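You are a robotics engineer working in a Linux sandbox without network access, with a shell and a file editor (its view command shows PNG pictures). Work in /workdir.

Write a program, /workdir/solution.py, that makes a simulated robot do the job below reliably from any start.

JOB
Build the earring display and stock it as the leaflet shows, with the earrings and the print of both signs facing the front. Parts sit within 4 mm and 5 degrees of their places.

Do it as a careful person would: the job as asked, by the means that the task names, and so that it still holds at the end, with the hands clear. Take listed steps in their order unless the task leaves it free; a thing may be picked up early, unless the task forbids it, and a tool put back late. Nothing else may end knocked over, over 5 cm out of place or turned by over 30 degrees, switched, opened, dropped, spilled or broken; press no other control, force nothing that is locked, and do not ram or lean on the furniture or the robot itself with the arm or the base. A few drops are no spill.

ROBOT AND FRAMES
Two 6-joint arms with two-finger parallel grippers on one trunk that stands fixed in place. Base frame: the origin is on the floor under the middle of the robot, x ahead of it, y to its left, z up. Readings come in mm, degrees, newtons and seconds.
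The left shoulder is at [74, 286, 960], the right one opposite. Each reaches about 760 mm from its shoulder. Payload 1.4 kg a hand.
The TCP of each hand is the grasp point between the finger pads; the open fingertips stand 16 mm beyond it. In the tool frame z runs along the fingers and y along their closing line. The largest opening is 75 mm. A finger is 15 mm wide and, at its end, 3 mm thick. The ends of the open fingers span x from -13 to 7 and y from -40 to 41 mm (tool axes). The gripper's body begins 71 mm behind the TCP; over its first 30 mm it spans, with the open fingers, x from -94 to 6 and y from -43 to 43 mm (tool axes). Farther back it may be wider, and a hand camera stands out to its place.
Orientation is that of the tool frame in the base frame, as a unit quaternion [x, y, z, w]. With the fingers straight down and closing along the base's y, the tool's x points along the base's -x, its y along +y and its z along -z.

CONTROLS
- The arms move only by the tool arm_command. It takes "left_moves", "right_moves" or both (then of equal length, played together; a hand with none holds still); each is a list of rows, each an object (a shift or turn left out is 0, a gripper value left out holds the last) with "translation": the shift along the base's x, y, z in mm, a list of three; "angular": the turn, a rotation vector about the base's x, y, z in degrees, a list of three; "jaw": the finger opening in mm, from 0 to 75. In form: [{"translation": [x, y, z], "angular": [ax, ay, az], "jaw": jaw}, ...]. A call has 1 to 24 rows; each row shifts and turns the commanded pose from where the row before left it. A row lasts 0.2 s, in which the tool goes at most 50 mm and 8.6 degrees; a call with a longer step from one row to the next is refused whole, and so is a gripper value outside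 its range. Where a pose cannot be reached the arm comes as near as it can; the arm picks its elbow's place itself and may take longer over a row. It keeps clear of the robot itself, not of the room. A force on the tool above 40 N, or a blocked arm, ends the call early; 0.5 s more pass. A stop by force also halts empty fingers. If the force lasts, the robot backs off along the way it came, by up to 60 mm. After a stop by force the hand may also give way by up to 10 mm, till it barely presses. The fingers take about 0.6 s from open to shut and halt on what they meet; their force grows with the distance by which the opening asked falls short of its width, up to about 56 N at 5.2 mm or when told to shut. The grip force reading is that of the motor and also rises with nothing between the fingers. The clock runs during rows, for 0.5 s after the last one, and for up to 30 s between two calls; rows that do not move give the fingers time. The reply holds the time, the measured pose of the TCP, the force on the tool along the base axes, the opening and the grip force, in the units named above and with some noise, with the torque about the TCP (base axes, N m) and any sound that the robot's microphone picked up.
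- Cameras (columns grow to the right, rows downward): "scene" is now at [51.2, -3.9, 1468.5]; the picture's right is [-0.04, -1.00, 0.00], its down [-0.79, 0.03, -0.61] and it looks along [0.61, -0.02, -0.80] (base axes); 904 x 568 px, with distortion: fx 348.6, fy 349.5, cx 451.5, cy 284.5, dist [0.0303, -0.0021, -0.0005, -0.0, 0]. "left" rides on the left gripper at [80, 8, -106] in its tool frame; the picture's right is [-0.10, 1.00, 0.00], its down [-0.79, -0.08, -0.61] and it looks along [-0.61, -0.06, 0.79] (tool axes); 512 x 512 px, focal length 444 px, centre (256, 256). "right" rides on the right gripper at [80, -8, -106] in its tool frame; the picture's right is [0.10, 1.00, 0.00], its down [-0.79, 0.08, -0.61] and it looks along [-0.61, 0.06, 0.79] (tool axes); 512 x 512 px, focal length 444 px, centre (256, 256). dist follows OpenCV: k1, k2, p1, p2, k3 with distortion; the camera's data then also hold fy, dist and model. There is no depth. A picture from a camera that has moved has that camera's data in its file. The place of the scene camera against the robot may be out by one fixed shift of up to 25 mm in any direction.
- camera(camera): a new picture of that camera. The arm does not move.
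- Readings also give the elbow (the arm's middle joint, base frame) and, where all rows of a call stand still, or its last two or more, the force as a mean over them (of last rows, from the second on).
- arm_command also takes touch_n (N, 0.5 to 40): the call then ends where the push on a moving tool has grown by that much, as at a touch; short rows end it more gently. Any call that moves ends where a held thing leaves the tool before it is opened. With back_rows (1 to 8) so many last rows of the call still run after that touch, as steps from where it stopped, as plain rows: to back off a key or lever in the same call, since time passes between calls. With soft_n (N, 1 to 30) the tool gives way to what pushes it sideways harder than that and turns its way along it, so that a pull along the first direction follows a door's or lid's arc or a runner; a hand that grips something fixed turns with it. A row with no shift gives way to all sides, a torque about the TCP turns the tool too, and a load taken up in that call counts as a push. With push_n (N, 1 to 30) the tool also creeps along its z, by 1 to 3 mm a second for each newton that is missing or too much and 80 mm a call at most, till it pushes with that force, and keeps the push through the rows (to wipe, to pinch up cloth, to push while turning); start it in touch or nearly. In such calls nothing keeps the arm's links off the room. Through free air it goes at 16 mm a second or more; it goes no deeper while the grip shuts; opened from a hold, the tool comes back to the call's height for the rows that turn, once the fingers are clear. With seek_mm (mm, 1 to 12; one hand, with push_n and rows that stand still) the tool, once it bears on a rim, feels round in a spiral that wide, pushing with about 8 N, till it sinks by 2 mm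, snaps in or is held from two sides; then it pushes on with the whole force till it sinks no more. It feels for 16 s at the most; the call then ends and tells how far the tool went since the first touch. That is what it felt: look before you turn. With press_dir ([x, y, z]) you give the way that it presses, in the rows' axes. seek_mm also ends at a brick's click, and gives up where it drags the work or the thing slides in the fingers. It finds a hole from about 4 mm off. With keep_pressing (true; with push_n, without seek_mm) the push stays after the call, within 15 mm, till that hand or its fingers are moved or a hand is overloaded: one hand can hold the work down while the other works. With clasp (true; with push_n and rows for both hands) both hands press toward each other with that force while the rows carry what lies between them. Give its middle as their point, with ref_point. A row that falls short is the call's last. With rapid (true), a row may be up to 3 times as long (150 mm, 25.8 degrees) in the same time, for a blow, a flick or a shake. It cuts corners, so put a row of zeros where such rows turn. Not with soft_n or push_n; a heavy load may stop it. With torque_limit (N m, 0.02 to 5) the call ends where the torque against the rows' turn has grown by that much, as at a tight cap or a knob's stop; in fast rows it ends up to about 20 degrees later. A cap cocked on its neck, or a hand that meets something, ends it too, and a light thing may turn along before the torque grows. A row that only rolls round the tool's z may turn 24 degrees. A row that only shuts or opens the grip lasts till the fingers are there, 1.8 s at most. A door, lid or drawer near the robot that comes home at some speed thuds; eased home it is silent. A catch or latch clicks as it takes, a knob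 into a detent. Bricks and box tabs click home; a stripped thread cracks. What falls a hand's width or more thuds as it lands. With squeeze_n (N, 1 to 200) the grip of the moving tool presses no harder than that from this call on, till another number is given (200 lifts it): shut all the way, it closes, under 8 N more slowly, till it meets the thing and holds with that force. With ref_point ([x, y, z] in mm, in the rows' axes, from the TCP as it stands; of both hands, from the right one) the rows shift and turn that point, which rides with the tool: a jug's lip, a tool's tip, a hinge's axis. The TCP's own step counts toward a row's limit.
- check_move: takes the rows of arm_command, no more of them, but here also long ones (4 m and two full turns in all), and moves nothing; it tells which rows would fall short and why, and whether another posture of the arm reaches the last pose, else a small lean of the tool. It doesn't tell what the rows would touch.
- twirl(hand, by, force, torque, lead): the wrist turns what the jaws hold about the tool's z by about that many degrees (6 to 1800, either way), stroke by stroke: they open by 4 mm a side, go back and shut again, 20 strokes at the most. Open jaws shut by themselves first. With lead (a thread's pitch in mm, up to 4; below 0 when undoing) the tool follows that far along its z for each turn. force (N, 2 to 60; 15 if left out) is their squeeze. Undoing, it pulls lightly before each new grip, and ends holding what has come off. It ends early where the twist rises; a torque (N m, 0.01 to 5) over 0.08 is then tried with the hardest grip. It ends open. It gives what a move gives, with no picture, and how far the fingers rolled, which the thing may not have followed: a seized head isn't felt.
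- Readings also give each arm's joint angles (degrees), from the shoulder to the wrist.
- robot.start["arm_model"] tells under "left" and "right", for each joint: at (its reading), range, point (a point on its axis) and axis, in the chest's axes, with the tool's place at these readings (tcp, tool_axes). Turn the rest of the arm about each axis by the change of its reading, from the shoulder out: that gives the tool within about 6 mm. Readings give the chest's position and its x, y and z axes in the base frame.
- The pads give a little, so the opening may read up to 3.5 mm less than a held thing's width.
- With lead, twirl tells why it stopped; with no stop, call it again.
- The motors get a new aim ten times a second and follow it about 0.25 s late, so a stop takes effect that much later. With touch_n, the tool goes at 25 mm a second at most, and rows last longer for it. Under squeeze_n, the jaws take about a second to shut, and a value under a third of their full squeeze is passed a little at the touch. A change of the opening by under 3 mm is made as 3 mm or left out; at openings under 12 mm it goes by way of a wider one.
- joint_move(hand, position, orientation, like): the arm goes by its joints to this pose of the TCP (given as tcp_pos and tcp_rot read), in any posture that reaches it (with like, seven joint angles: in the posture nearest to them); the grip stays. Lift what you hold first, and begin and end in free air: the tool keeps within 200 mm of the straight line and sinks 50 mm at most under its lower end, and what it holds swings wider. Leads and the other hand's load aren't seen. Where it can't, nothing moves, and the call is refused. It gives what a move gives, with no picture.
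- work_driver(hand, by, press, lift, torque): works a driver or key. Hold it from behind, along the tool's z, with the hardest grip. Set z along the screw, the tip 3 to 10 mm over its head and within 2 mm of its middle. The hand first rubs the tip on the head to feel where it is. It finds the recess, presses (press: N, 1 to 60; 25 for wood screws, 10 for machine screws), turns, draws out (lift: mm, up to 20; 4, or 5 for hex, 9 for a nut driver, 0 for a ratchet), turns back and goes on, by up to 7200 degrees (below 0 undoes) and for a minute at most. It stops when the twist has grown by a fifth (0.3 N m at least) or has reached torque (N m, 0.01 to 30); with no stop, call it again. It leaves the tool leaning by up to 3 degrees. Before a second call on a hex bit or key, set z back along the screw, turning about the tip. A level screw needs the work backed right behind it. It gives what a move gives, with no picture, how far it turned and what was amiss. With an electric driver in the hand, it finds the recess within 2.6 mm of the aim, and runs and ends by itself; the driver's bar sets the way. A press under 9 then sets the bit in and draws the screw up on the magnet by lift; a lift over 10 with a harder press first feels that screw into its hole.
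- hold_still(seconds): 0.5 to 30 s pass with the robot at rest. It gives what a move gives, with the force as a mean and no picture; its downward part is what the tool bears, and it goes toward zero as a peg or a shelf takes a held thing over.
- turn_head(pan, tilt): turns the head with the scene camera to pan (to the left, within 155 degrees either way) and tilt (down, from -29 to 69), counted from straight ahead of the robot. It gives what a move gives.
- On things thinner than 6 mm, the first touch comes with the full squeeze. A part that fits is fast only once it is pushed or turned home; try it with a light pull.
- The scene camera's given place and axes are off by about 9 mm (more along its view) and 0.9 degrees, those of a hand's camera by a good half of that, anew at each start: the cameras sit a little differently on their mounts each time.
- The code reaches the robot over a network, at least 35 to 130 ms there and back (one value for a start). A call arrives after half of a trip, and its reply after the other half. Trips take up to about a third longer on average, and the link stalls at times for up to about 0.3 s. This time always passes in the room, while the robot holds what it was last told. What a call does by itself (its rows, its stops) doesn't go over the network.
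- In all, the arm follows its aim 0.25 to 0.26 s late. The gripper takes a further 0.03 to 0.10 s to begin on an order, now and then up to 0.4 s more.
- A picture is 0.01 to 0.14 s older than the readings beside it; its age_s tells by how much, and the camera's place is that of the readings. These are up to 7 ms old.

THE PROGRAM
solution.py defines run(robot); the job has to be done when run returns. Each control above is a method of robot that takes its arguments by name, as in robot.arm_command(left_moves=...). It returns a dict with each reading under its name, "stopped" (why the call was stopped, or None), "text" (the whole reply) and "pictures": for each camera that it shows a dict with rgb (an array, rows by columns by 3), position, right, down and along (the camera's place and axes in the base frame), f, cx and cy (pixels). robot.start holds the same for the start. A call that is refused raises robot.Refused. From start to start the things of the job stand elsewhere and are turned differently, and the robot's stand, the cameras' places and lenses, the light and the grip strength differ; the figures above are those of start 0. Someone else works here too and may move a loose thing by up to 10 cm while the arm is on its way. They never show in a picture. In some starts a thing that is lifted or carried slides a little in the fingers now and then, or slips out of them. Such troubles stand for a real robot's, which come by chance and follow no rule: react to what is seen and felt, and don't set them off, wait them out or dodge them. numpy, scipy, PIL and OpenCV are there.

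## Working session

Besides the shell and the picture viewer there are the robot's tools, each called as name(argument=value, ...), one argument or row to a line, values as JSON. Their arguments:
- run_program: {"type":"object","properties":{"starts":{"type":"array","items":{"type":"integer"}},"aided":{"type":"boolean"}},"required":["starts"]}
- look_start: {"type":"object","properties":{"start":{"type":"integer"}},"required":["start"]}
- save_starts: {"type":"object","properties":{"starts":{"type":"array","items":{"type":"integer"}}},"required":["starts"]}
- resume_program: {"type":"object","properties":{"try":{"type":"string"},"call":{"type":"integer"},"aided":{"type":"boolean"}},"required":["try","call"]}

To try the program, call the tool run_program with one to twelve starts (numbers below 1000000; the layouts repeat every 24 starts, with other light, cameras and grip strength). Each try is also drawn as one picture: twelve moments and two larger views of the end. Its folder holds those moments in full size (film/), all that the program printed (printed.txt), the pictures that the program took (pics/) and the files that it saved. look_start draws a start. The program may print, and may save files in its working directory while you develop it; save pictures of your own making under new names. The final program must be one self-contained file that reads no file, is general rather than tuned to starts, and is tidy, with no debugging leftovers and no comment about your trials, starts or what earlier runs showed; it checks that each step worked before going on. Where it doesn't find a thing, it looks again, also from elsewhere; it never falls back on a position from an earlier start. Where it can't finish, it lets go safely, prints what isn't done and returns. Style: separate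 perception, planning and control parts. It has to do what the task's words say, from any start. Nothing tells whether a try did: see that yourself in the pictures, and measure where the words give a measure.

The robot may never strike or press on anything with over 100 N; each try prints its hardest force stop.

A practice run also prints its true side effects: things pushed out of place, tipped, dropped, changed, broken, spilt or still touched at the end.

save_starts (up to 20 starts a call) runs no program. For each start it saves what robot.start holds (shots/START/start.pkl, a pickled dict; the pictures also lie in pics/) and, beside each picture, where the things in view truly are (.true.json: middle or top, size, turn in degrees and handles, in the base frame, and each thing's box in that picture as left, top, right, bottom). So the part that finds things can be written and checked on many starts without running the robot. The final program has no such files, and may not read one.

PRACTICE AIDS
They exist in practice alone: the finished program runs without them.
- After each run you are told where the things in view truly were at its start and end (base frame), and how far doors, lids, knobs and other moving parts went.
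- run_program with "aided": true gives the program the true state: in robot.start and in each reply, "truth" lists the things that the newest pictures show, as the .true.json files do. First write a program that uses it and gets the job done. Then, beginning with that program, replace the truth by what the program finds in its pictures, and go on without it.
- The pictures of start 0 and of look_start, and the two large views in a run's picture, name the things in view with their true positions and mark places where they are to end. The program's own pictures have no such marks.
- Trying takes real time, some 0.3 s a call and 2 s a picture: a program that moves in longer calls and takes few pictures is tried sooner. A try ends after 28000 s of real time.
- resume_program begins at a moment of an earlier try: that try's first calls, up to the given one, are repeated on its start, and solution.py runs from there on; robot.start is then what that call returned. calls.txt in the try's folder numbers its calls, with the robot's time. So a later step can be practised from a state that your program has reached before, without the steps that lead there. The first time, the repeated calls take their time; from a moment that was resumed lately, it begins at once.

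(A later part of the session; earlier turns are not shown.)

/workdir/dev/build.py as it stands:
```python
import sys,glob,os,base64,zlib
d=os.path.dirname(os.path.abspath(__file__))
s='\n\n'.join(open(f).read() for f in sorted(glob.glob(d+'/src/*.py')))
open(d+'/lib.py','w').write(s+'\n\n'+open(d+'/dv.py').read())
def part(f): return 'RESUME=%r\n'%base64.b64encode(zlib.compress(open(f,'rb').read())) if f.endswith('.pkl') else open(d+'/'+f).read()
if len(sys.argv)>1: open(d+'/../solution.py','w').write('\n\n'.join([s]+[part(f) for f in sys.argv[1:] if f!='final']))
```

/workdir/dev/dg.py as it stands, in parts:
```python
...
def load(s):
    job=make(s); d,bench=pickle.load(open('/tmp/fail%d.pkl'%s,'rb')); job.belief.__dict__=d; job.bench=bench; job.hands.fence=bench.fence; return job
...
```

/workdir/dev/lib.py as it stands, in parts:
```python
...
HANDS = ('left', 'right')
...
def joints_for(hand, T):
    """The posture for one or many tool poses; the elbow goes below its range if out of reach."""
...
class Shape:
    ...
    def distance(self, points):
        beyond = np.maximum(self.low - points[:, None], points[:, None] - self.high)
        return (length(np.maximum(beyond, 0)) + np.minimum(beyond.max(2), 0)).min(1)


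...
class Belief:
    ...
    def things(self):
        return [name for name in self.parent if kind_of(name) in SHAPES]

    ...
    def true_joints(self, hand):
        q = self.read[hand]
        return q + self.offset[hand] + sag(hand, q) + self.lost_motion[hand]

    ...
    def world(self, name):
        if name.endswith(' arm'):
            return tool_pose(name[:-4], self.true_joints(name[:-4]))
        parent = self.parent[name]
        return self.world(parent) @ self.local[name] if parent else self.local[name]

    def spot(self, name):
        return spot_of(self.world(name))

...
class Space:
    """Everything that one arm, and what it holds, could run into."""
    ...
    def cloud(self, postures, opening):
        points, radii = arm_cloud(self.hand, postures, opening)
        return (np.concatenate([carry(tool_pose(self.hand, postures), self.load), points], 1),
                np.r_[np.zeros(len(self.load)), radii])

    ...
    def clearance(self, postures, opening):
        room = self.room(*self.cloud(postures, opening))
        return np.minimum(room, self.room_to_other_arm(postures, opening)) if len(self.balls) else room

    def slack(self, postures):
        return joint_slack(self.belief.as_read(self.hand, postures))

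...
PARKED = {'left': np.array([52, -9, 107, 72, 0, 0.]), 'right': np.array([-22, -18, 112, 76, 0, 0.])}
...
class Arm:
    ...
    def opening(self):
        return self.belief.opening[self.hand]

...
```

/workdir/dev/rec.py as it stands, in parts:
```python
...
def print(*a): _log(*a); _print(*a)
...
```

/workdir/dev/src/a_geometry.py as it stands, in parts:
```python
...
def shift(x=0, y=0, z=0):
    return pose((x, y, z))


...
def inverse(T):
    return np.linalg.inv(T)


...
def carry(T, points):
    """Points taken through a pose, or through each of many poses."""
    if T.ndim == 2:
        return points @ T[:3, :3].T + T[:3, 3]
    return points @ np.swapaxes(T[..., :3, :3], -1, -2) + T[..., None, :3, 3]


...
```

```bash
cd /workdir/dev; cat src/i_sliding.py src/j_job.py; cat fake.py rec.py dv.py
```

```text
# ======================================================================================
# Control: sliding the base and the card rest over the table
# ======================================================================================

RIM_JAW = 31.
CHUNK = 5
FRICTION = {'base': 16., 'card rest': 6.}


class Hauling:
    """Slides a thing that a hand has hold of, piece by piece, leading the arm by the friction that it learns."""

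    def __init__(self, hands, hand, name):
        self.hands, self.belief, self.hand, self.arm, self.name = hands, hands.belief, hand, hands.arms[hand], name
        self.friction = FRICTION[name]
        self.hold = self.belief.relative(hand, name)

    def along(self, path, allowed=4.5):
        belief, name = self.belief, self.name
        passed = 0
        for _ in range(len(path) // CHUNK + 8):
            off = length(stride(belief.spot(name), path[passed:passed + 2 * CHUNK]))
            passed += off.argmin()
            if off.min() > 35:
                break
            if passed == len(path) - 1 and off[-1] < allowed:
                return
            self.slide_to(path[min(passed + CHUNK, len(path) - 1)])
        if length(stride(belief.spot(name), path[-1])) > 2.5 * allowed:
            raise Setback(f'the {name} does not follow the hand')

    def slide_to(self, goal):
        belief, name, hand = self.belief, self.name, self.hand
        start = belief.spot(name)
        way = stride(start, goal)
        heading = way / length(way)
        shares = np.r_[0, 0, np.linspace(0, 1, int(length(way) / 5) + 2)[1:], 1, 1]
        efforts = np.r_[.5, np.ones(len(shares) - 2), 0]
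        load = self.friction * np.r_[heading[:2], 0, 0, 0, GYRATION * heading[2]]
        with contextlib.suppress(Blocked):
            self.arm.bear(belief.on_table(start + np.outer(shares, way / STRIDE)) @ self.hold, np.outer(efforts, load),
                          belief.world(name)[:3, 3])
        self.arm.relax()
        belief.local[name] = flat(spot_of(belief.world(hand) @ inverse(self.hold)))
        belief.loosen(name, lying(3, 2))
        seen = self.hands.look([hand], name)
        slip = carry(belief.relative(hand, name), TIP * Z) - carry(self.hold, TIP * Z)
        lag = stride(belief.spot(name), goal)
        self.hands.say('   slide', way, 'lag', lag, 'F', float(self.friction), 'slip', slip, self.arm.opening)
        if not seen or length(slip) > 15 or slip[2] > 6:
            raise Setback(f'the {name} has slipped from the hand')
        self.hold = shift(*slip[:2]) @ self.hold
        self.friction = np.clip(self.friction + .25 * lag @ heading, 3, 21)


class Sliding:
    """Brings the base and the card rest to where the arms can work at them."""

    def __init__(self, hands):
        self.hands, self.belief = hands, hands.belief

    def move_base(self, path):
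        hands, belief = self.hands, self.belief
        while len(path) > 3:
            hand, grip, count = choose_hold(belief, hands.fence, 'base', rim_grips(), 40, path)
            hands.say('RIM', hand, count, len(path), grip[:3, 3], grip[:3, 2])
            hands.park(OTHER[hand])
            self.pinch_rim(hand, grip)
            try:
                Hauling(hands, hand, 'base').along(path[:count])
            finally:
                hands.withdraw(hand, RIM_JAW)
            path = path[count - 1:]

    def pinch_rim(self, hand, grip):
        """Sinks one finger into a long slot of the base and shuts the jaws on the rim beside it."""
        hands, belief, arm = self.hands, self.belief, self.hands.arms[hand]

        def tool(height):
            return shift(z=height) @ belief.world('base') @ grip

        arm.set_jaw(RIM_JAW)
        hands.go(hand, arm.posture_for(tool(40)))
        belief.loosen('base', lying(2, .8))
        for _ in range(4):
            for height in (22, RIM_BITE + 4):
                if not hands.look([hand], 'base'):
                    raise Setback('the base is not where it was')
                arm.glide(tool(height))
            arm.settle(tool(height), tool(height) @ shift(z=TIP), np.array([2, .7, 1.5, 1.5, 1.5, 1]), 4)
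            arm.glide(tool(-1), 3, free=False)
            hands.look([hand], 'base')
            hands.say('   rim', gap(grip, belief.relative(hand, 'base')))
            if belief.relative(hand, 'base')[2, 3] < grip[2, 3] + 3:
                arm.set_jaw(0)
                if abs(arm.opening - (RIM_TO - RIM_FROM)) < 3:
                    return
                arm.set_jaw(RIM_JAW)
            arm.glide(tool(22), free=False)
        raise Setback('the finger does not find the slot of the base')

    def draw_rest(self, goal):
        """Draws the card rest near by one of its cards."""
        hands, belief = self.hands, self.belief
        card = handle_of_rest(belief)
        cost, hand, grip = choose_grip(belief, hands.fence, card, [belief.on_table(goal) @ belief.local[card]])
        hands.say('DRAW', card, hand, cost, grip[:3, 3], grip[:3, 2])
        if not np.isfinite(cost):
            raise Setback('no grip on the card rest is in reach')
        hands.park(OTHER[hand])
        hands.close_on(card, hand, grip)
        try:
            Hauling(hands, hand, 'card rest').along(path_through(belief.spot('card rest'), goal), 8)
        finally:
            hands.withdraw(hand, thickness_of(card) + JAW_PLAY)

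    def push_rest(self, goal):
        """Pushes the card rest back by its front face."""
        hands, belief = self.hands, self.belief
        path = path_through(belief.spot('card rest'), goal)
        hand, hold, count = choose_hold(belief, hands.fence, 'card rest', pushers(), 0, path)
        hands.say('PUSH', hand, count, len(path), hold[:3, 3], hold[:3, 2])
        arm = hands.arms[hand]
        arm.set_jaw(0, squeeze=15)
        hands.go(hand, arm.posture_for(belief.world('card rest') @ shift(0, -12, 30) @ hold))
        belief.loosen('card rest', lying(2, .8))
        for place in ((0, -10, 0), (0, 0, 0)):
            if not hands.look([hand], 'card rest'):
                raise Setback('the card rest is not where it was')
            arm.glide(belief.world('card rest') @ pose(place) @ hold, free=any(place))
        try:
            Hauling(hands, hand, 'card rest').along(path[:count], 12)
        finally:
            arm.glide(shift(z=30) @ belief.world(hand) @ shift(z=-15), free=False)
# ======================================================================================
# The job
# ======================================================================================

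HEAD_TURNS = ((0, 54), (-14, 48), (16, 58))
AWKWARD = 12.


class Job:
    """The leaflet's steps in their order.  After a setback the hands draw back and the table is surveyed anew."""

    def __init__(self, robot):
        self.rig = Rig(robot)
        self.belief, self.hands = self.rig.belief, Hands(self.rig)
        self.sliding = Sliding(self.hands)
        self.picture = self.bench = self.rest_home = None
        self.seats, self.drawn = [], False

    def run(self):
        self.rig.park_both()
        self.survey()
        for hand in HANDS:
            self.attempt(self.calibrate, hand)
        self.mark_out()
        self.rest_home = self.belief.spot('card rest')
        colours = self.picture.card_colours()
        self.attempt(self.place_base, seats_in_order(self.belief, colours))
        self.seats = seats_in_order(self.belief, colours)
        for seat in self.seats:
            self.attempt(self.install, seat)
        self.attempt(self.return_rest)
        self.attempt(self.tidy_cards, tries=2)

    def attempt(self, step, *subjects, tries=4):
        for left in reversed(range(tries)):
            try:
                return step(*subjects)
            except Setback as setback:
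                print(f'Setback: {setback}.')
                if not left:
                    raise
                self.recover()

    def recover(self):
        for hand in HANDS:
            self.hands.back_out(hand)
        for hand in HANDS:
            self.hands.park(hand)
        self.survey()

    def survey(self):
        for pan, tilt in HEAD_TURNS:
            self.picture = Survey(self.belief, self.rig.scene(pan, tilt))
            missing = self.picture.locate()
            if not missing:
                return self.bench or self.mark_out()
        raise Setback(f'not found: {", ".join(missing)}')

    def mark_out(self):
        self.bench = self.picture.bench()
        self.hands.fence = self.bench.fence

    def calibrate(self, hand):
        """Learns where a hand's camera sits from its fingers, and the arm's errors from the things on the table."""
        hands, belief, arm = self.hands, self.belief, self.rig.arms[hand]
        hands.visit(hand, belief.world('base')[:3, 3], ['base'], lambda later: later.sensitivity(hand, 'base'), near=300)
        for jaw in (25, 50, WIDE_OPEN):
            arm.set_jaw(jaw)
            view = self.rig.view(hand)
            belief.adopt(Fit(belief, lambda guess: dots_of_fingers(guess, view)).belief)
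        if not hands.look([hand], *LOOSE_THINGS):
            raise Setback(f'the {hand} camera does not find the base')
        hands.say('calibrated', hand, belief.offset[hand], gap(MOUNT[hand], belief.local[hand + ' camera']))
        hands.park(hand)

    def place_base(self, seats):
        """Step 1: the base comes to where both arms reach all its seats, facing the front."""
        belief = self.belief
        for hand in HANDS:
            for name in belief.riders(hand):
                self.hands.lay_down(name, hand, self.parking[name])
        path = slide_path(belief, self.bench, choose_workplace(belief, self.bench, seats))
        self.hands.say('WORKPLACE', path[0], path[-1], len(path))
        for name in SHELVES:
            if in_the_way(belief, name, belief.spot(name), path) > 0:
                self.set_aside(name, path)
        self.sliding.move_base(path)

    def set_aside(self, name, path, suits=lambda belief: True):
        """Lays a shelf down elsewhere."""
        hands, belief = self.hands, self.belief
        for spot in parking_spots(belief, self.bench, name, path):
            for spot in (spot, spot + (0, 0, 180)):
                cost, hand, grip = choose_grip(belief, hands.fence, name, [belief.on_table(spot)])
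                if np.isfinite(cost) and suits(belief.moved(name, spot)):
                    hands.say('PARK', name, belief.spot(name), spot, hand, cost)
                    self.parking = {name: spot}
                    hands.pick(name, hand, grip)
                    return hands.lay_down(name, hand, spot)
        raise Setback(f'no place to put the {name} aside')

    def grip_cost(self, belief, seat):
        """The cost of the best grip for a seat; a shelf is taken to lie whichever way round suits better."""
        cost = seat.best_grip(belief, self.bench.fence)[0]
        if seat.kind == 'shelf':
            belief.swap_ends(seat.name)
            other = seat.best_grip(belief, self.bench.fence)[0]
            if other < cost:
                return other
            belief.swap_ends(seat.name)
        return cost

    def install(self, seat):
        """Fetches a part, unless it is in a hand already, and puts it in its seat."""
        hands, belief = self.hands, self.belief
        if belief.parent[seat.name] not in HANDS:
            self.bring_within_reach(seat)
            cost, hand, grip = seat.best_grip(belief, hands.fence)
            if not np.isfinite(cost):
                raise Setback(f'no grip on the {seat.name} is in reach')
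            hands.say('INSTALL', seat.name, hand, cost, seat.end, grip[:3, 3], grip[:3, 2])
            hands.pick(seat.name, hand, grip)
        Fitting(hands, belief.parent[seat.name], seat).run()

    def bring_within_reach(self, seat):
        """Where no one grip suits both a part's place and its seat, the part is moved on the way."""
        belief = self.belief
        awkward = self.grip_cost(belief, seat) > AWKWARD
        if belief.parent[seat.name] == 'card rest' and not self.drawn and (awkward or seat.name == handle_of_rest(belief)):
            spot = choose_drawn_spot(belief, self.bench, self.seats[-1])
            if length(stride(belief.spot('card rest'), spot)) > 10:
                self.sliding.draw_rest(spot)
            self.drawn, awkward = True, self.grip_cost(belief, seat) > AWKWARD
        if awkward and seat.kind == 'shelf':
            self.set_aside(seat.name, belief.spot('base')[None], lambda later: self.grip_cost(later, seat) < AWKWARD)
            self.grip_cost(belief, seat)
        elif awkward and seat.kind == 'card' and seat is not self.seats[-4] and belief.parent[seat.name] == 'card rest':
            self.hands.say('STAGE')
            self.install(slot_seat(seat.name, self.seats[-4].parent, CARD_X, 0, 11))

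    def return_rest(self):
        while (back := carry(inverse(flat(self.belief.spot('card rest'))), np.r_[self.rest_home[:2], 0])[1]) > 20:
            self.sliding.push_rest(spot_of(self.belief.world('card rest') @ shift(y=back)))

    def leaning_cards(self):
        """Looks over the cards on the display and names those that do not clearly stand upright."""
        hands, belief, leans = self.hands, self.belief, dict.fromkeys(CARDS)
        for hand in HANDS:
            unclear = [card for card in CARDS if leans[card] is None]
            if unclear:
                self.rig.arms[hand].set_jaw(WIDE_OPEN)
                unsettle_display(belief, .5)
                later = belief.copy()
                for card in unclear:
                    later.loosen(card, (0, 0, 0, 4, 0, 0))
                hands.visit(hand, np.mean([belief.world(card)[:3, 3] for card in unclear], axis=0) + 30 * Z,
                            steady_family(belief, 'base') + unclear,
                            lambda guess: np.array([guess.sensitivity(card, guess.parent[card])[3] for card in unclear]),
                            belief=later, near=200)
                if hands.look([hand], 'base'):
                    leans.update({card: card_lean(belief, hands.views, card) for card in unclear})
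        hands.say('LEANS', [lean and round(float(lean), 1) for lean in leans.values()], [hands.truth(card)[-2:] for card in CARDS])
        return [card for card in CARDS if leans[card] is None or abs(leans[card]) > LEAN_ALLOWED]

    def tidy_cards(self):
        """The cards have play in their slots, and any touch on the display may tip them; so they are stood up last."""
        for _ in range(5):
            cards = sorted(self.leaning_cards(), key=lambda card: -self.belief.world(card)[2, 3])
            if not any([self.hands.stand_up(card) for card in cards]):
                return
        raise Setback('some cards keep leaning')


def run(robot):
    job = Job(robot)
    try:
        job.run()
    except Setback as setback:
        print(f'The display is not finished: {setback}.')
    job.recover()
# kinematic dry run of the planning on the stored layouts
from lay import *
import lib
class FakeBench:
    def __init__(s,B,e,r):
        P=np.vstack([carry(B.world(n),grid(*shape_of(n).bounds.T)) for n in B.things()]); (_,right,_),(back,left,_)=P.min(0),P.max(0)
        s.b=Bench(e,back,max(left+25,r+965),right,740,np.zeros(MAP_SHAPE,bool)|(np.arange(700)<(700-r-985)/2)); 
class FakeRobot:
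    def __init__(s): s.start=None
def make(s):
    B,e,r=belief_of(s); rig=object.__new__(Rig); rig.belief=B; rig.robot=FakeRobot(); rig.grip_force={h:50. for h in HANDS}; rig.tool_reading={}
    for h in HANDS:
        B.offset[h]=RANDOM.normal(0,1,6)*JOINT_OFFSET_SPREAD*.8; B.read[h]=B.as_read(h,PARKED[h]); rig.tool_reading[h]=np.eye(4)
        B.put(h+' arm',None,np.eye(4),JOINT_OFFSET_SPREAD/5); B.put(h+' camera',h,MOUNT[h],MOUNT_SPREAD/10)
    rig.arms={h:Arm(rig,h) for h in HANDS}
    job=object.__new__(Job); job.rig=rig; job.belief=B; job.hands=Hands(rig); job.sliding=Sliding(job.hands); job.bench=FakeBench(B,e,r).b; job.hands.fence=job.bench.fence; job.drawn=False
    return job
LOG=[]
def put_joints(a,q):
    sl=joint_slack(a.belief.as_read(a.hand,np.array(q))).min(); a.belief.read[a.hand]=a.belief.as_read(a.hand,q[-1]); a.belief.read[a.hand]+=q[-1]-a.joints
    if sl<0: LOG.append('LIMIT%s%.0f'%(a.hand[0],sl))
Arm.move=lambda a,q,free=True:put_joints(a,q)
Arm.bear=lambda a,t,l,p:put_joints(a,a.posture_for(np.array(t)))
Arm.relax=lambda a:None
def set_jaw(a,j,squeeze=200): a.jaw=j; a.belief.opening[a.hand]=j if j else {31.:26.5}.get(a.opening,a.opening-16)
Arm.set_jaw=set_jaw
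def look(H,cams,*subjects,**k):
    B=H.belief; names=list(dict.fromkeys(n for s in subjects for n in steady_family(B,s)))
    for h in cams:
        B2,c=foresee(B,h,B.true_joints(h),names); B.cov=B2.cov
        if c<15: LOG.append('fewdots%d'%c)
    return True
Hands.look=look; Hands.truth=lambda *a:''
def say(H,*a):
    if a[0] in('INSTALL','STAND','DRAW'): LOG.append('%s%s:%s%.0f'%(a[0][0] if a[0][0]!='I' else '',a[1][:2],a[2][0],a[3]))
    if a[0] in('RIM','PUSH'): LOG.append('%s%s%d'%(a[0],a[1][0],a[2]))
    if a[0] in('PARK','STAGE'): LOG.append(a[0])
    if a[0]=='WORKPLACE': LOG.append(str(a[2].round().astype(int)))
Hands.say=say; lib.card_lean=lambda *a:6.; Arm.swing=lambda a,w:a.glide(pose(w)@a.belief.world(a.hand))
def catch(F,end,pose_at): F.arm.glide(F.tool_for(pose_at(F.seat.landing(F.seat.end)+Z*(F.seat.depth+F.seat.hover)))); F.arm.glide(F.tool_for(np.eye(4)))
Fitting.catch=catch
for s in [int(a) for a in sys.argv[1:]]:
    LOG.clear(); t=time.time(); job=make(s); B=job.belief; col=dict(zip(CARDS,'teal white pink teal pink white'.split())); job.rest_home=B.spot('card rest')
    try:
        job.place_base(seats_in_order(B,col))
        job.seats=seats_in_order(B,col)
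        for seat in job.seats: job.install(seat)
        job.return_rest(); job.leaning_cards()
        for c in CARDS: B.local[c]=upright(B,c,6)
        for c in CARDS: job.hands.stand_up(c)
        for c in CARDS: B.local[c]=upright(B,c,-6); LOG.append('%.0f'%choose_poke(B,job.bench.fence,c,-1)[0]); B.local[c]=upright(B,c,6)
        for h in HANDS: job.hands.park(h)
    except Setback as e: LOG.append('FAIL '+str(e)); pickle.dump((B.__dict__,job.bench),open('/tmp/fail%d.pkl'%s,'wb'))
    print(s,' '.join(LOG),'t%.0f'%(time.time()-t),flush=True)
import base64,zlib
class Recorder:
    def __init__(s,robot,n=0): s.r=robot; s.start=robot.start; s.Refused=robot.Refused; s.log=[]; s.n=n; s.truth=robot.start.get('truth'); s.t=robot.start.get('time',0)
    def __getattr__(s,name):
        def call(**kw):
            r=getattr(s.r,name)(**kw); s.n+=1; s.t=r.get('time',s.t)
            if r.get('truth') is not None: s.truth=r['truth']
            for c,p in r.get('pictures',{}).items(): cv2.imwrite('raw%04d_%s.png'%(s.n,c),np.ascontiguousarray(p['rgb'][:,:,::-1]))
            s.log.append((s.n,name,kw,{k:({c:{a:b for a,b in p.items() if a!='rgb'} for c,p in v.items()} if k=='pictures' else v) for k,v in r.items()})); return r
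        return call
    def save(s): pickle.dump(s.log,open('log.pkl','wb'))
def true_of(rob,kind): return [(t['centre'],t['yaw'],t['tilt']) for k,t in truth_list(rob.truth) if k==kind]
def fmt(a): return ' '.join(('%.2f'%x if isinstance(x,float) else np.array2string(x,precision=1,separator=',').replace(' ','') if isinstance(x,np.ndarray) else str(x)) for x in a)
_LOG=open('say.txt','w'); _print=print
def _log(*a): _print(*a,file=_LOG,flush=True)
def print(*a): _log(*a); _print(*a)
def _say(self,*a): _log(self.rig.robot.n,fmt(a))
def _note(self,views,fit,subjects,good):
    n=self.rig.robot.n; t='%.2f s%.1f %s %s'%(fit.share(),fit.surprise,' '.join('%s=%.2f/%d'%(k,fit.share(k),fit.expected.get(k,0)) for k in subjects),'' if good else 'BAD')
    (not good) and _log(n,'  look',t); cv2.imwrite('fit%04d.jpg'%n,np.hstack([draw_fit(v,[fit],1.5,'%d %s %s'%(n,v.camera,t)) for v in views])[:,:,::-1]); pickle.dump(dict(self.belief.__dict__,cov=self.belief.cov.astype(np.float32)),open('b%04d.pkl'%n,'wb')); pickle.dump((subjects,list(fit.expected),fit.share(),len(views)),open('n%04d.pkl'%n,'wb'))
Hands.say=_say; Hands.note=_note
def _truth(self,name):
    rob=self.rig.robot; c=[t for k,t in truth_list(rob.truth or []) if k==kind_of(name)]
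    if not c: return '-'
    p=carry(self.belief.world(name),shape_of(name).middle); t=min(c,key=lambda t:length(p-t['centre']))
    return 'T%s/%d/%d'%(str([int(v) for v in t['centre']]).replace(' ',''),t['yaw'],t['tilt']) if length(p-t['centre'])<30 else '-'
Hands.truth=_truth
def _snote(self,name,best,spots): _log('   search',name,'%.2f'%best.share() if best else None,best.belief.spot(name).round() if best else '')
Survey.note=_snote
_run=run
def run(robot):
    robot=Recorder(robot)
    try: _run(robot)
    finally: robot.save(); _log('end t=%.0f'%robot.t)
# development helpers (not part of the program)
import pickle,sys,time,os
np.set_printoptions(precision=2,suppress=True,linewidth=200)
TRUE_NAME={'display base':'base','stepped side':'side','display shelf':'shelf','header sign':'header','price sign':'price','card rest':'card rest','slotted rest':'side rest'}
def truth_list(T):
    T=T['things'] if isinstance(T,dict) else T
    return [('card' if 'earring card' in t['name'] else TRUE_NAME[t['name']],t) for t in T if 'earring card' in t['name'] or t['name'] in TRUE_NAME]
def from_truth(belief,T,noise=0,spread=(5,1.5)):
    L=truth_list(T); P=lambda t:flat((*t['centre'][:2],t['yaw'])); of=lambda k:[t for a,t in L if a==k]
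    nz=lambda:nudge(RANDOM.normal(0,1,6)*[1,1,0,0,0,.2]*noise)
    for t in of('base'): belief.put('base','table',P(t)@nz(),lying(*spread))
    for i,t in enumerate(of('shelf')): belief.put('shelf %d'%(i+1),'table',P(t)@nz(),lying(*spread))
    s=of('side')
    if len(s)==2: belief.put('side rest','table',flat((*np.mean([t['centre'][:2] for t in s],0),s[0]['yaw']))@nz(),lying(*spread))
    for t in of('header'):
        c=of('card'); belief.put('card rest','table',flat((*np.mean([k['centre'][:2] for k in c],0),t['yaw']))@shift(0,70.5)@nz(),lying(*spread))
    for n,r,l in SUPPLY:
        if r in belief.parent: belief.put(n,r,l,[.3,.6,.1,.1,.6,.2] if kind_of(n)=='side' else [.6,.3,.1,1.5,.1,.4])
def draw_fit(view,fits,k=1.5,text=''):
    im=cv2.resize(view.image.clip(0,255).astype(np.uint8),None,fx=k,fy=k,interpolation=cv2.INTER_CUBIC)
    m=cv2.resize(view.mask.astype(np.uint8),im.shape[1::-1]); cv2.drawContours(im,cv2.findContours(m,cv2.RETR_LIST,cv2.CHAIN_APPROX_SIMPLE)[0],-1,(80,80,255),1)
    for f in fits:
        if not hasattr(f,'spots'): continue
        for u,t in zip(f.spots.pixels[f.spots.camera==view.camera],f.trust[f.spots.camera==view.camera]): cv2.circle(im,tuple(((u+.5)*k-.5).round().astype(int)),1,(0,255,0) if t>.3 else (255,0,0),-1 if k>1.9 else 0)
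    if view.camera!='scene': im=im[::-1,::-1].copy()
    for i,t in enumerate(text.split('\n')): cv2.putText(im,t,(4,14+14*i),0,.45,(255,255,0),1)
    return im
def save_sheet(ims,cols,out='/tmp/s.png'):
    h=max(i.shape[0] for i in ims); w=max(i.shape[1] for i in ims); ims=[np.pad(i,((0,h-i.shape[0]),(0,w-i.shape[1]),(0,0))) for i in ims]; ims+=[ims[0]*0]*(-len(ims)%cols)
    cv2.imwrite(out,np.vstack([np.hstack(ims[i:i+cols]) for i in range(0,len(ims),cols)])[:,:,::-1])
```

```bash
cd /workdir/dev; cat lay.py; cat dg.py; python3 build.py; cat > d20.py <<'E'
from lay import *
for s in (20,22):
    d,bench=pickle.load(open('/tmp/fail%d.pkl'%s,'rb')); B=object.__new__(Belief); B.__dict__=d
    print(s,{n:(B.parent[n],B.spot(n).round()) for n in B.things() if B.parent[n] in('table','left','right')})
    for h in HANDS:
        S=Space(B,h,bench.fence); q=B.true_joints(h); print(h,q,B.world(h)[:3,3],S.clearance(np.array([q,PARKED[h]]),B.opening[h]),S.slack(q),B.opening[h])
        for shape,T in S.solids:
            p,r=S.cloud(q[None],B.opening[h]); dd=shape.distance(carry(T,p[0]))-r
            if dd.min()<15: print('   ',shape.size,dd.min(),dd.argmin(),len(dd))
E
python3 d20.py
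```

```text
from lib import *
LAY=pickle.load(open('layouts.pkl','rb'))
def belief_of(s):
    B=Belief()
    for h in HANDS: B.read[h]=np.array([20*SIGN[h],-10,100,70,0,0.]); B.opening[h]=75
    T=LAY[s]; from_truth(B,T)
    if 'side rest' not in B.parent:
        B.put('side rest','table',flat((740,270,-90)),lying(1,1))
        for n,r,l in SUPPLY[:2]: B.put(n,r,l,np.zeros(6))
    fan=[t['centre'] for t in T if 'fan van' in t['name']]; fan=fan[0] if fan else {8:(537,-616),13:(437,-766),18:(437,-666),21:(487,-716),1:(537,-716),3:(537,-716)}[s]
    return B,fan[0]-157,fan[1]+216
def top(B,edge,right,k=.42,extra=()):
    im=np.full((int(720*k),int(1000*k),3),255,np.uint8); px=lambda P:np.c_[(right+1000-P[:,1]-20)*k,(edge+620-P[:,0])*k].astype(np.int32)
    cv2.polylines(im,[px(np.array([[edge,right+1100],[edge,right],[1100,right]]))],False,(0,0,0),1)
    for h in HANDS: cv2.circle(im,tuple(px(ROOT[h][None])[0].tolist()),int(531*k),(200,200,255),1)
    for n,T,c in [(n,B.world(n),(0,120,0)) for n in B.things()]+list(extra):
        s=SHAPES[kind_of(n)]; P=carry(T,grid(*s.bounds.T[:2],(0,))[[0,1,3,2]]); cv2.polylines(im,[px(P)],True,c,1)
        if n=='base': cv2.polylines(im,[px(carry(T,np.array([[-26,-80,0],[26,-80,0.]])))],False,c,2)
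    return im
if __name__=='__main__':
    ims=[]
    for s in range(24):
        B,e,r=belief_of(s); im=top(B,e,r); cv2.putText(im,str(s),(5,20),0,.6,(255,0,0),2); ims.append(im)
    save_sheet(ims,4)
import sys; args=sys.argv[1:]; sys.argv=sys.argv[:1]
from fake import *
def load(s):
    job=make(s); d,bench=pickle.load(open('/tmp/fail%d.pkl'%s,'rb')); job.belief.__dict__=d; job.bench=bench; job.hands.fence=bench.fence; return job
def why(job,seat,hand):
    H,B=job.hands,job.belief; poses,costs=grips_for(seat.kind); th=thickness_of(seat.name); here=B.world(seat.name); back=shift(z=-STAND_OFF); arm=H.arms[hand]
    for seat.end in (-1,1):
        goals=[seat.placed(B,p) for p in (seat.approach(25),seat.approach(-4),np.eye(4))]
        stages=[(here@poses,16),(here@poses@back,16),(shift(z=35)@here@poses,0),*[(g@poses,0) for g in goals],(goals[-1]@poses@back,16)]
        sp=H.space(hand,alone=True,ignore=[seat.name]); Q=[arm.posture_for(t) for t,_ in stages]; SL=np.array([sp.slack(q) for q in Q]); CL=np.array([sp.clearance(q,th+p) for q,(_,p) in zip(Q,stages)])
        m=np.minimum(SL.min(0)-2,CL.min(0)-3.5)
        for k in np.argsort(-m)[:2]:
            J=[ 'hsepyr'[np.minimum(q[k]-JOINT_LOW,JOINT_HIGH-q[k]).argmin()] for q in Q]
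            print('  end',seat.end,'x%d tilt%d flip%d'%(poses[k,0,3],np.degrees(np.arcsin(poses[k,0,2])),poses[k,1,1]),'slack',' '.join('%d%s'%a for a in zip(SL[:,k],J)),'clear',CL[:,k].round().astype(int))
if __name__=='__main__':
  for a in args:
    s,n=a.split(':'); job=load(int(s)); B=job.belief; print(a,B.spot('base'),B.spot(n) if n!='header' else '',B.offset['left'],B.offset['right'])
    col=dict(zip(CARDS,'teal white pink teal pink white'.split()))
    seat=shelf_seat(n,2) if 'shelf' in n else [t for t in seats_in_order(B,col) if t.name==n][0]
    if 'card' in n:
        mid=sorted(SHELVES,key=lambda k:B.world(k)[2,3])[1]; seat=slot_seat(n,mid,-CARD_X,0,11)
    why(job,seat,'left' if 'shelf' in n else 'right')
20 {'base': ('table', array([ 370., -115.,  -87.])), 'shelf 1': ('table', array([329., 204.,  86.])), 'shelf 2': ('table', array([438., 211., -87.])), 'shelf 3': ('table', array([470., 355., -20.])), 'side rest': ('table', array([586., 186., -59.])), 'card rest': ('table', array([ 507., -397.,  -87.]))}
left [-67.78  69.31  36.48  52.79  46.33 -61.53] [ 365.45 -200.35  834.81] [ 8. 45.] 11.604721342001099 22.0
    [  6. 144. 215.] 7.998858788259383 134 310
right [-22. -18. 112.  76.   0.   0.] [ 231.9  -369.45 1009.55] [17.76 17.76] 10.46873821322248 75
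22 {'base': ('table', array([ 355., -115.,  -87.])), 'shelf 1': ('table', array([ 369.,  140., -103.])), 'shelf 2': ('table', array([549.,  50., 178.])), 'shelf 3': ('table', array([470., 295., -90.])), 'side rest': ('table', array([612., 152., -90.])), 'card rest': ('table', array([ 468., -389.,  -86.]))}
left [-67.75  68.83  36.76  52.96  46.32 -61.49] [ 365.43 -199.57  837.81] [ 8. 45.] 11.885946874667951 22.0
    [  6. 144. 215.] 7.998863681661334 134 310
right [-22. -18. 112.  76.   0.   0.] [ 231.9  -369.45 1009.55] [17.9 17.9] 10.46873821322248 75
```

```bash
cd /workdir/dev; cat >> d20.py <<'E'
    h='left'; S=Space(B,h,bench.fence); T=B.world(h); print(inverse(B.world('side 2'))@T)
    for way in (lambda d:T@shift(z=-d), lambda d:shift(z=d)@T):
        Q=joints_for(h,np.array([way(d) for d in range(0,100,10)])); print(S.clearance(Q,22),S.slack(Q))
E
python3 d20.py | tail -7
```

```text
right [-22. -18. 112.  76.   0.   0.] [ 231.9  -369.45 1009.55] [17.9 17.9] 10.46873821322248 75
[[ -0.    -1.    -0.    -0.  ]
 [ -0.64   0.     0.77 -11.01]
 [ -0.77   0.    -0.64  89.81]
 [  0.     0.     0.     1.  ]]
[  8.     8.     5.62  -1.08  -7.36 -12.3  -15.45 -16.74 -17.93 -16.7 ] [11.89 12.25 12.38 12.28 11.93 11.34 10.47  9.31  7.8   5.85]
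[ 8.    8.   10.66  6.63  2.75  0.68  1.49  3.85  7.57 12.39] [ 11.89   9.76   7.13   3.74  -1.16 -11.39 -12.62 -13.93 -15.32 -16.81]
```

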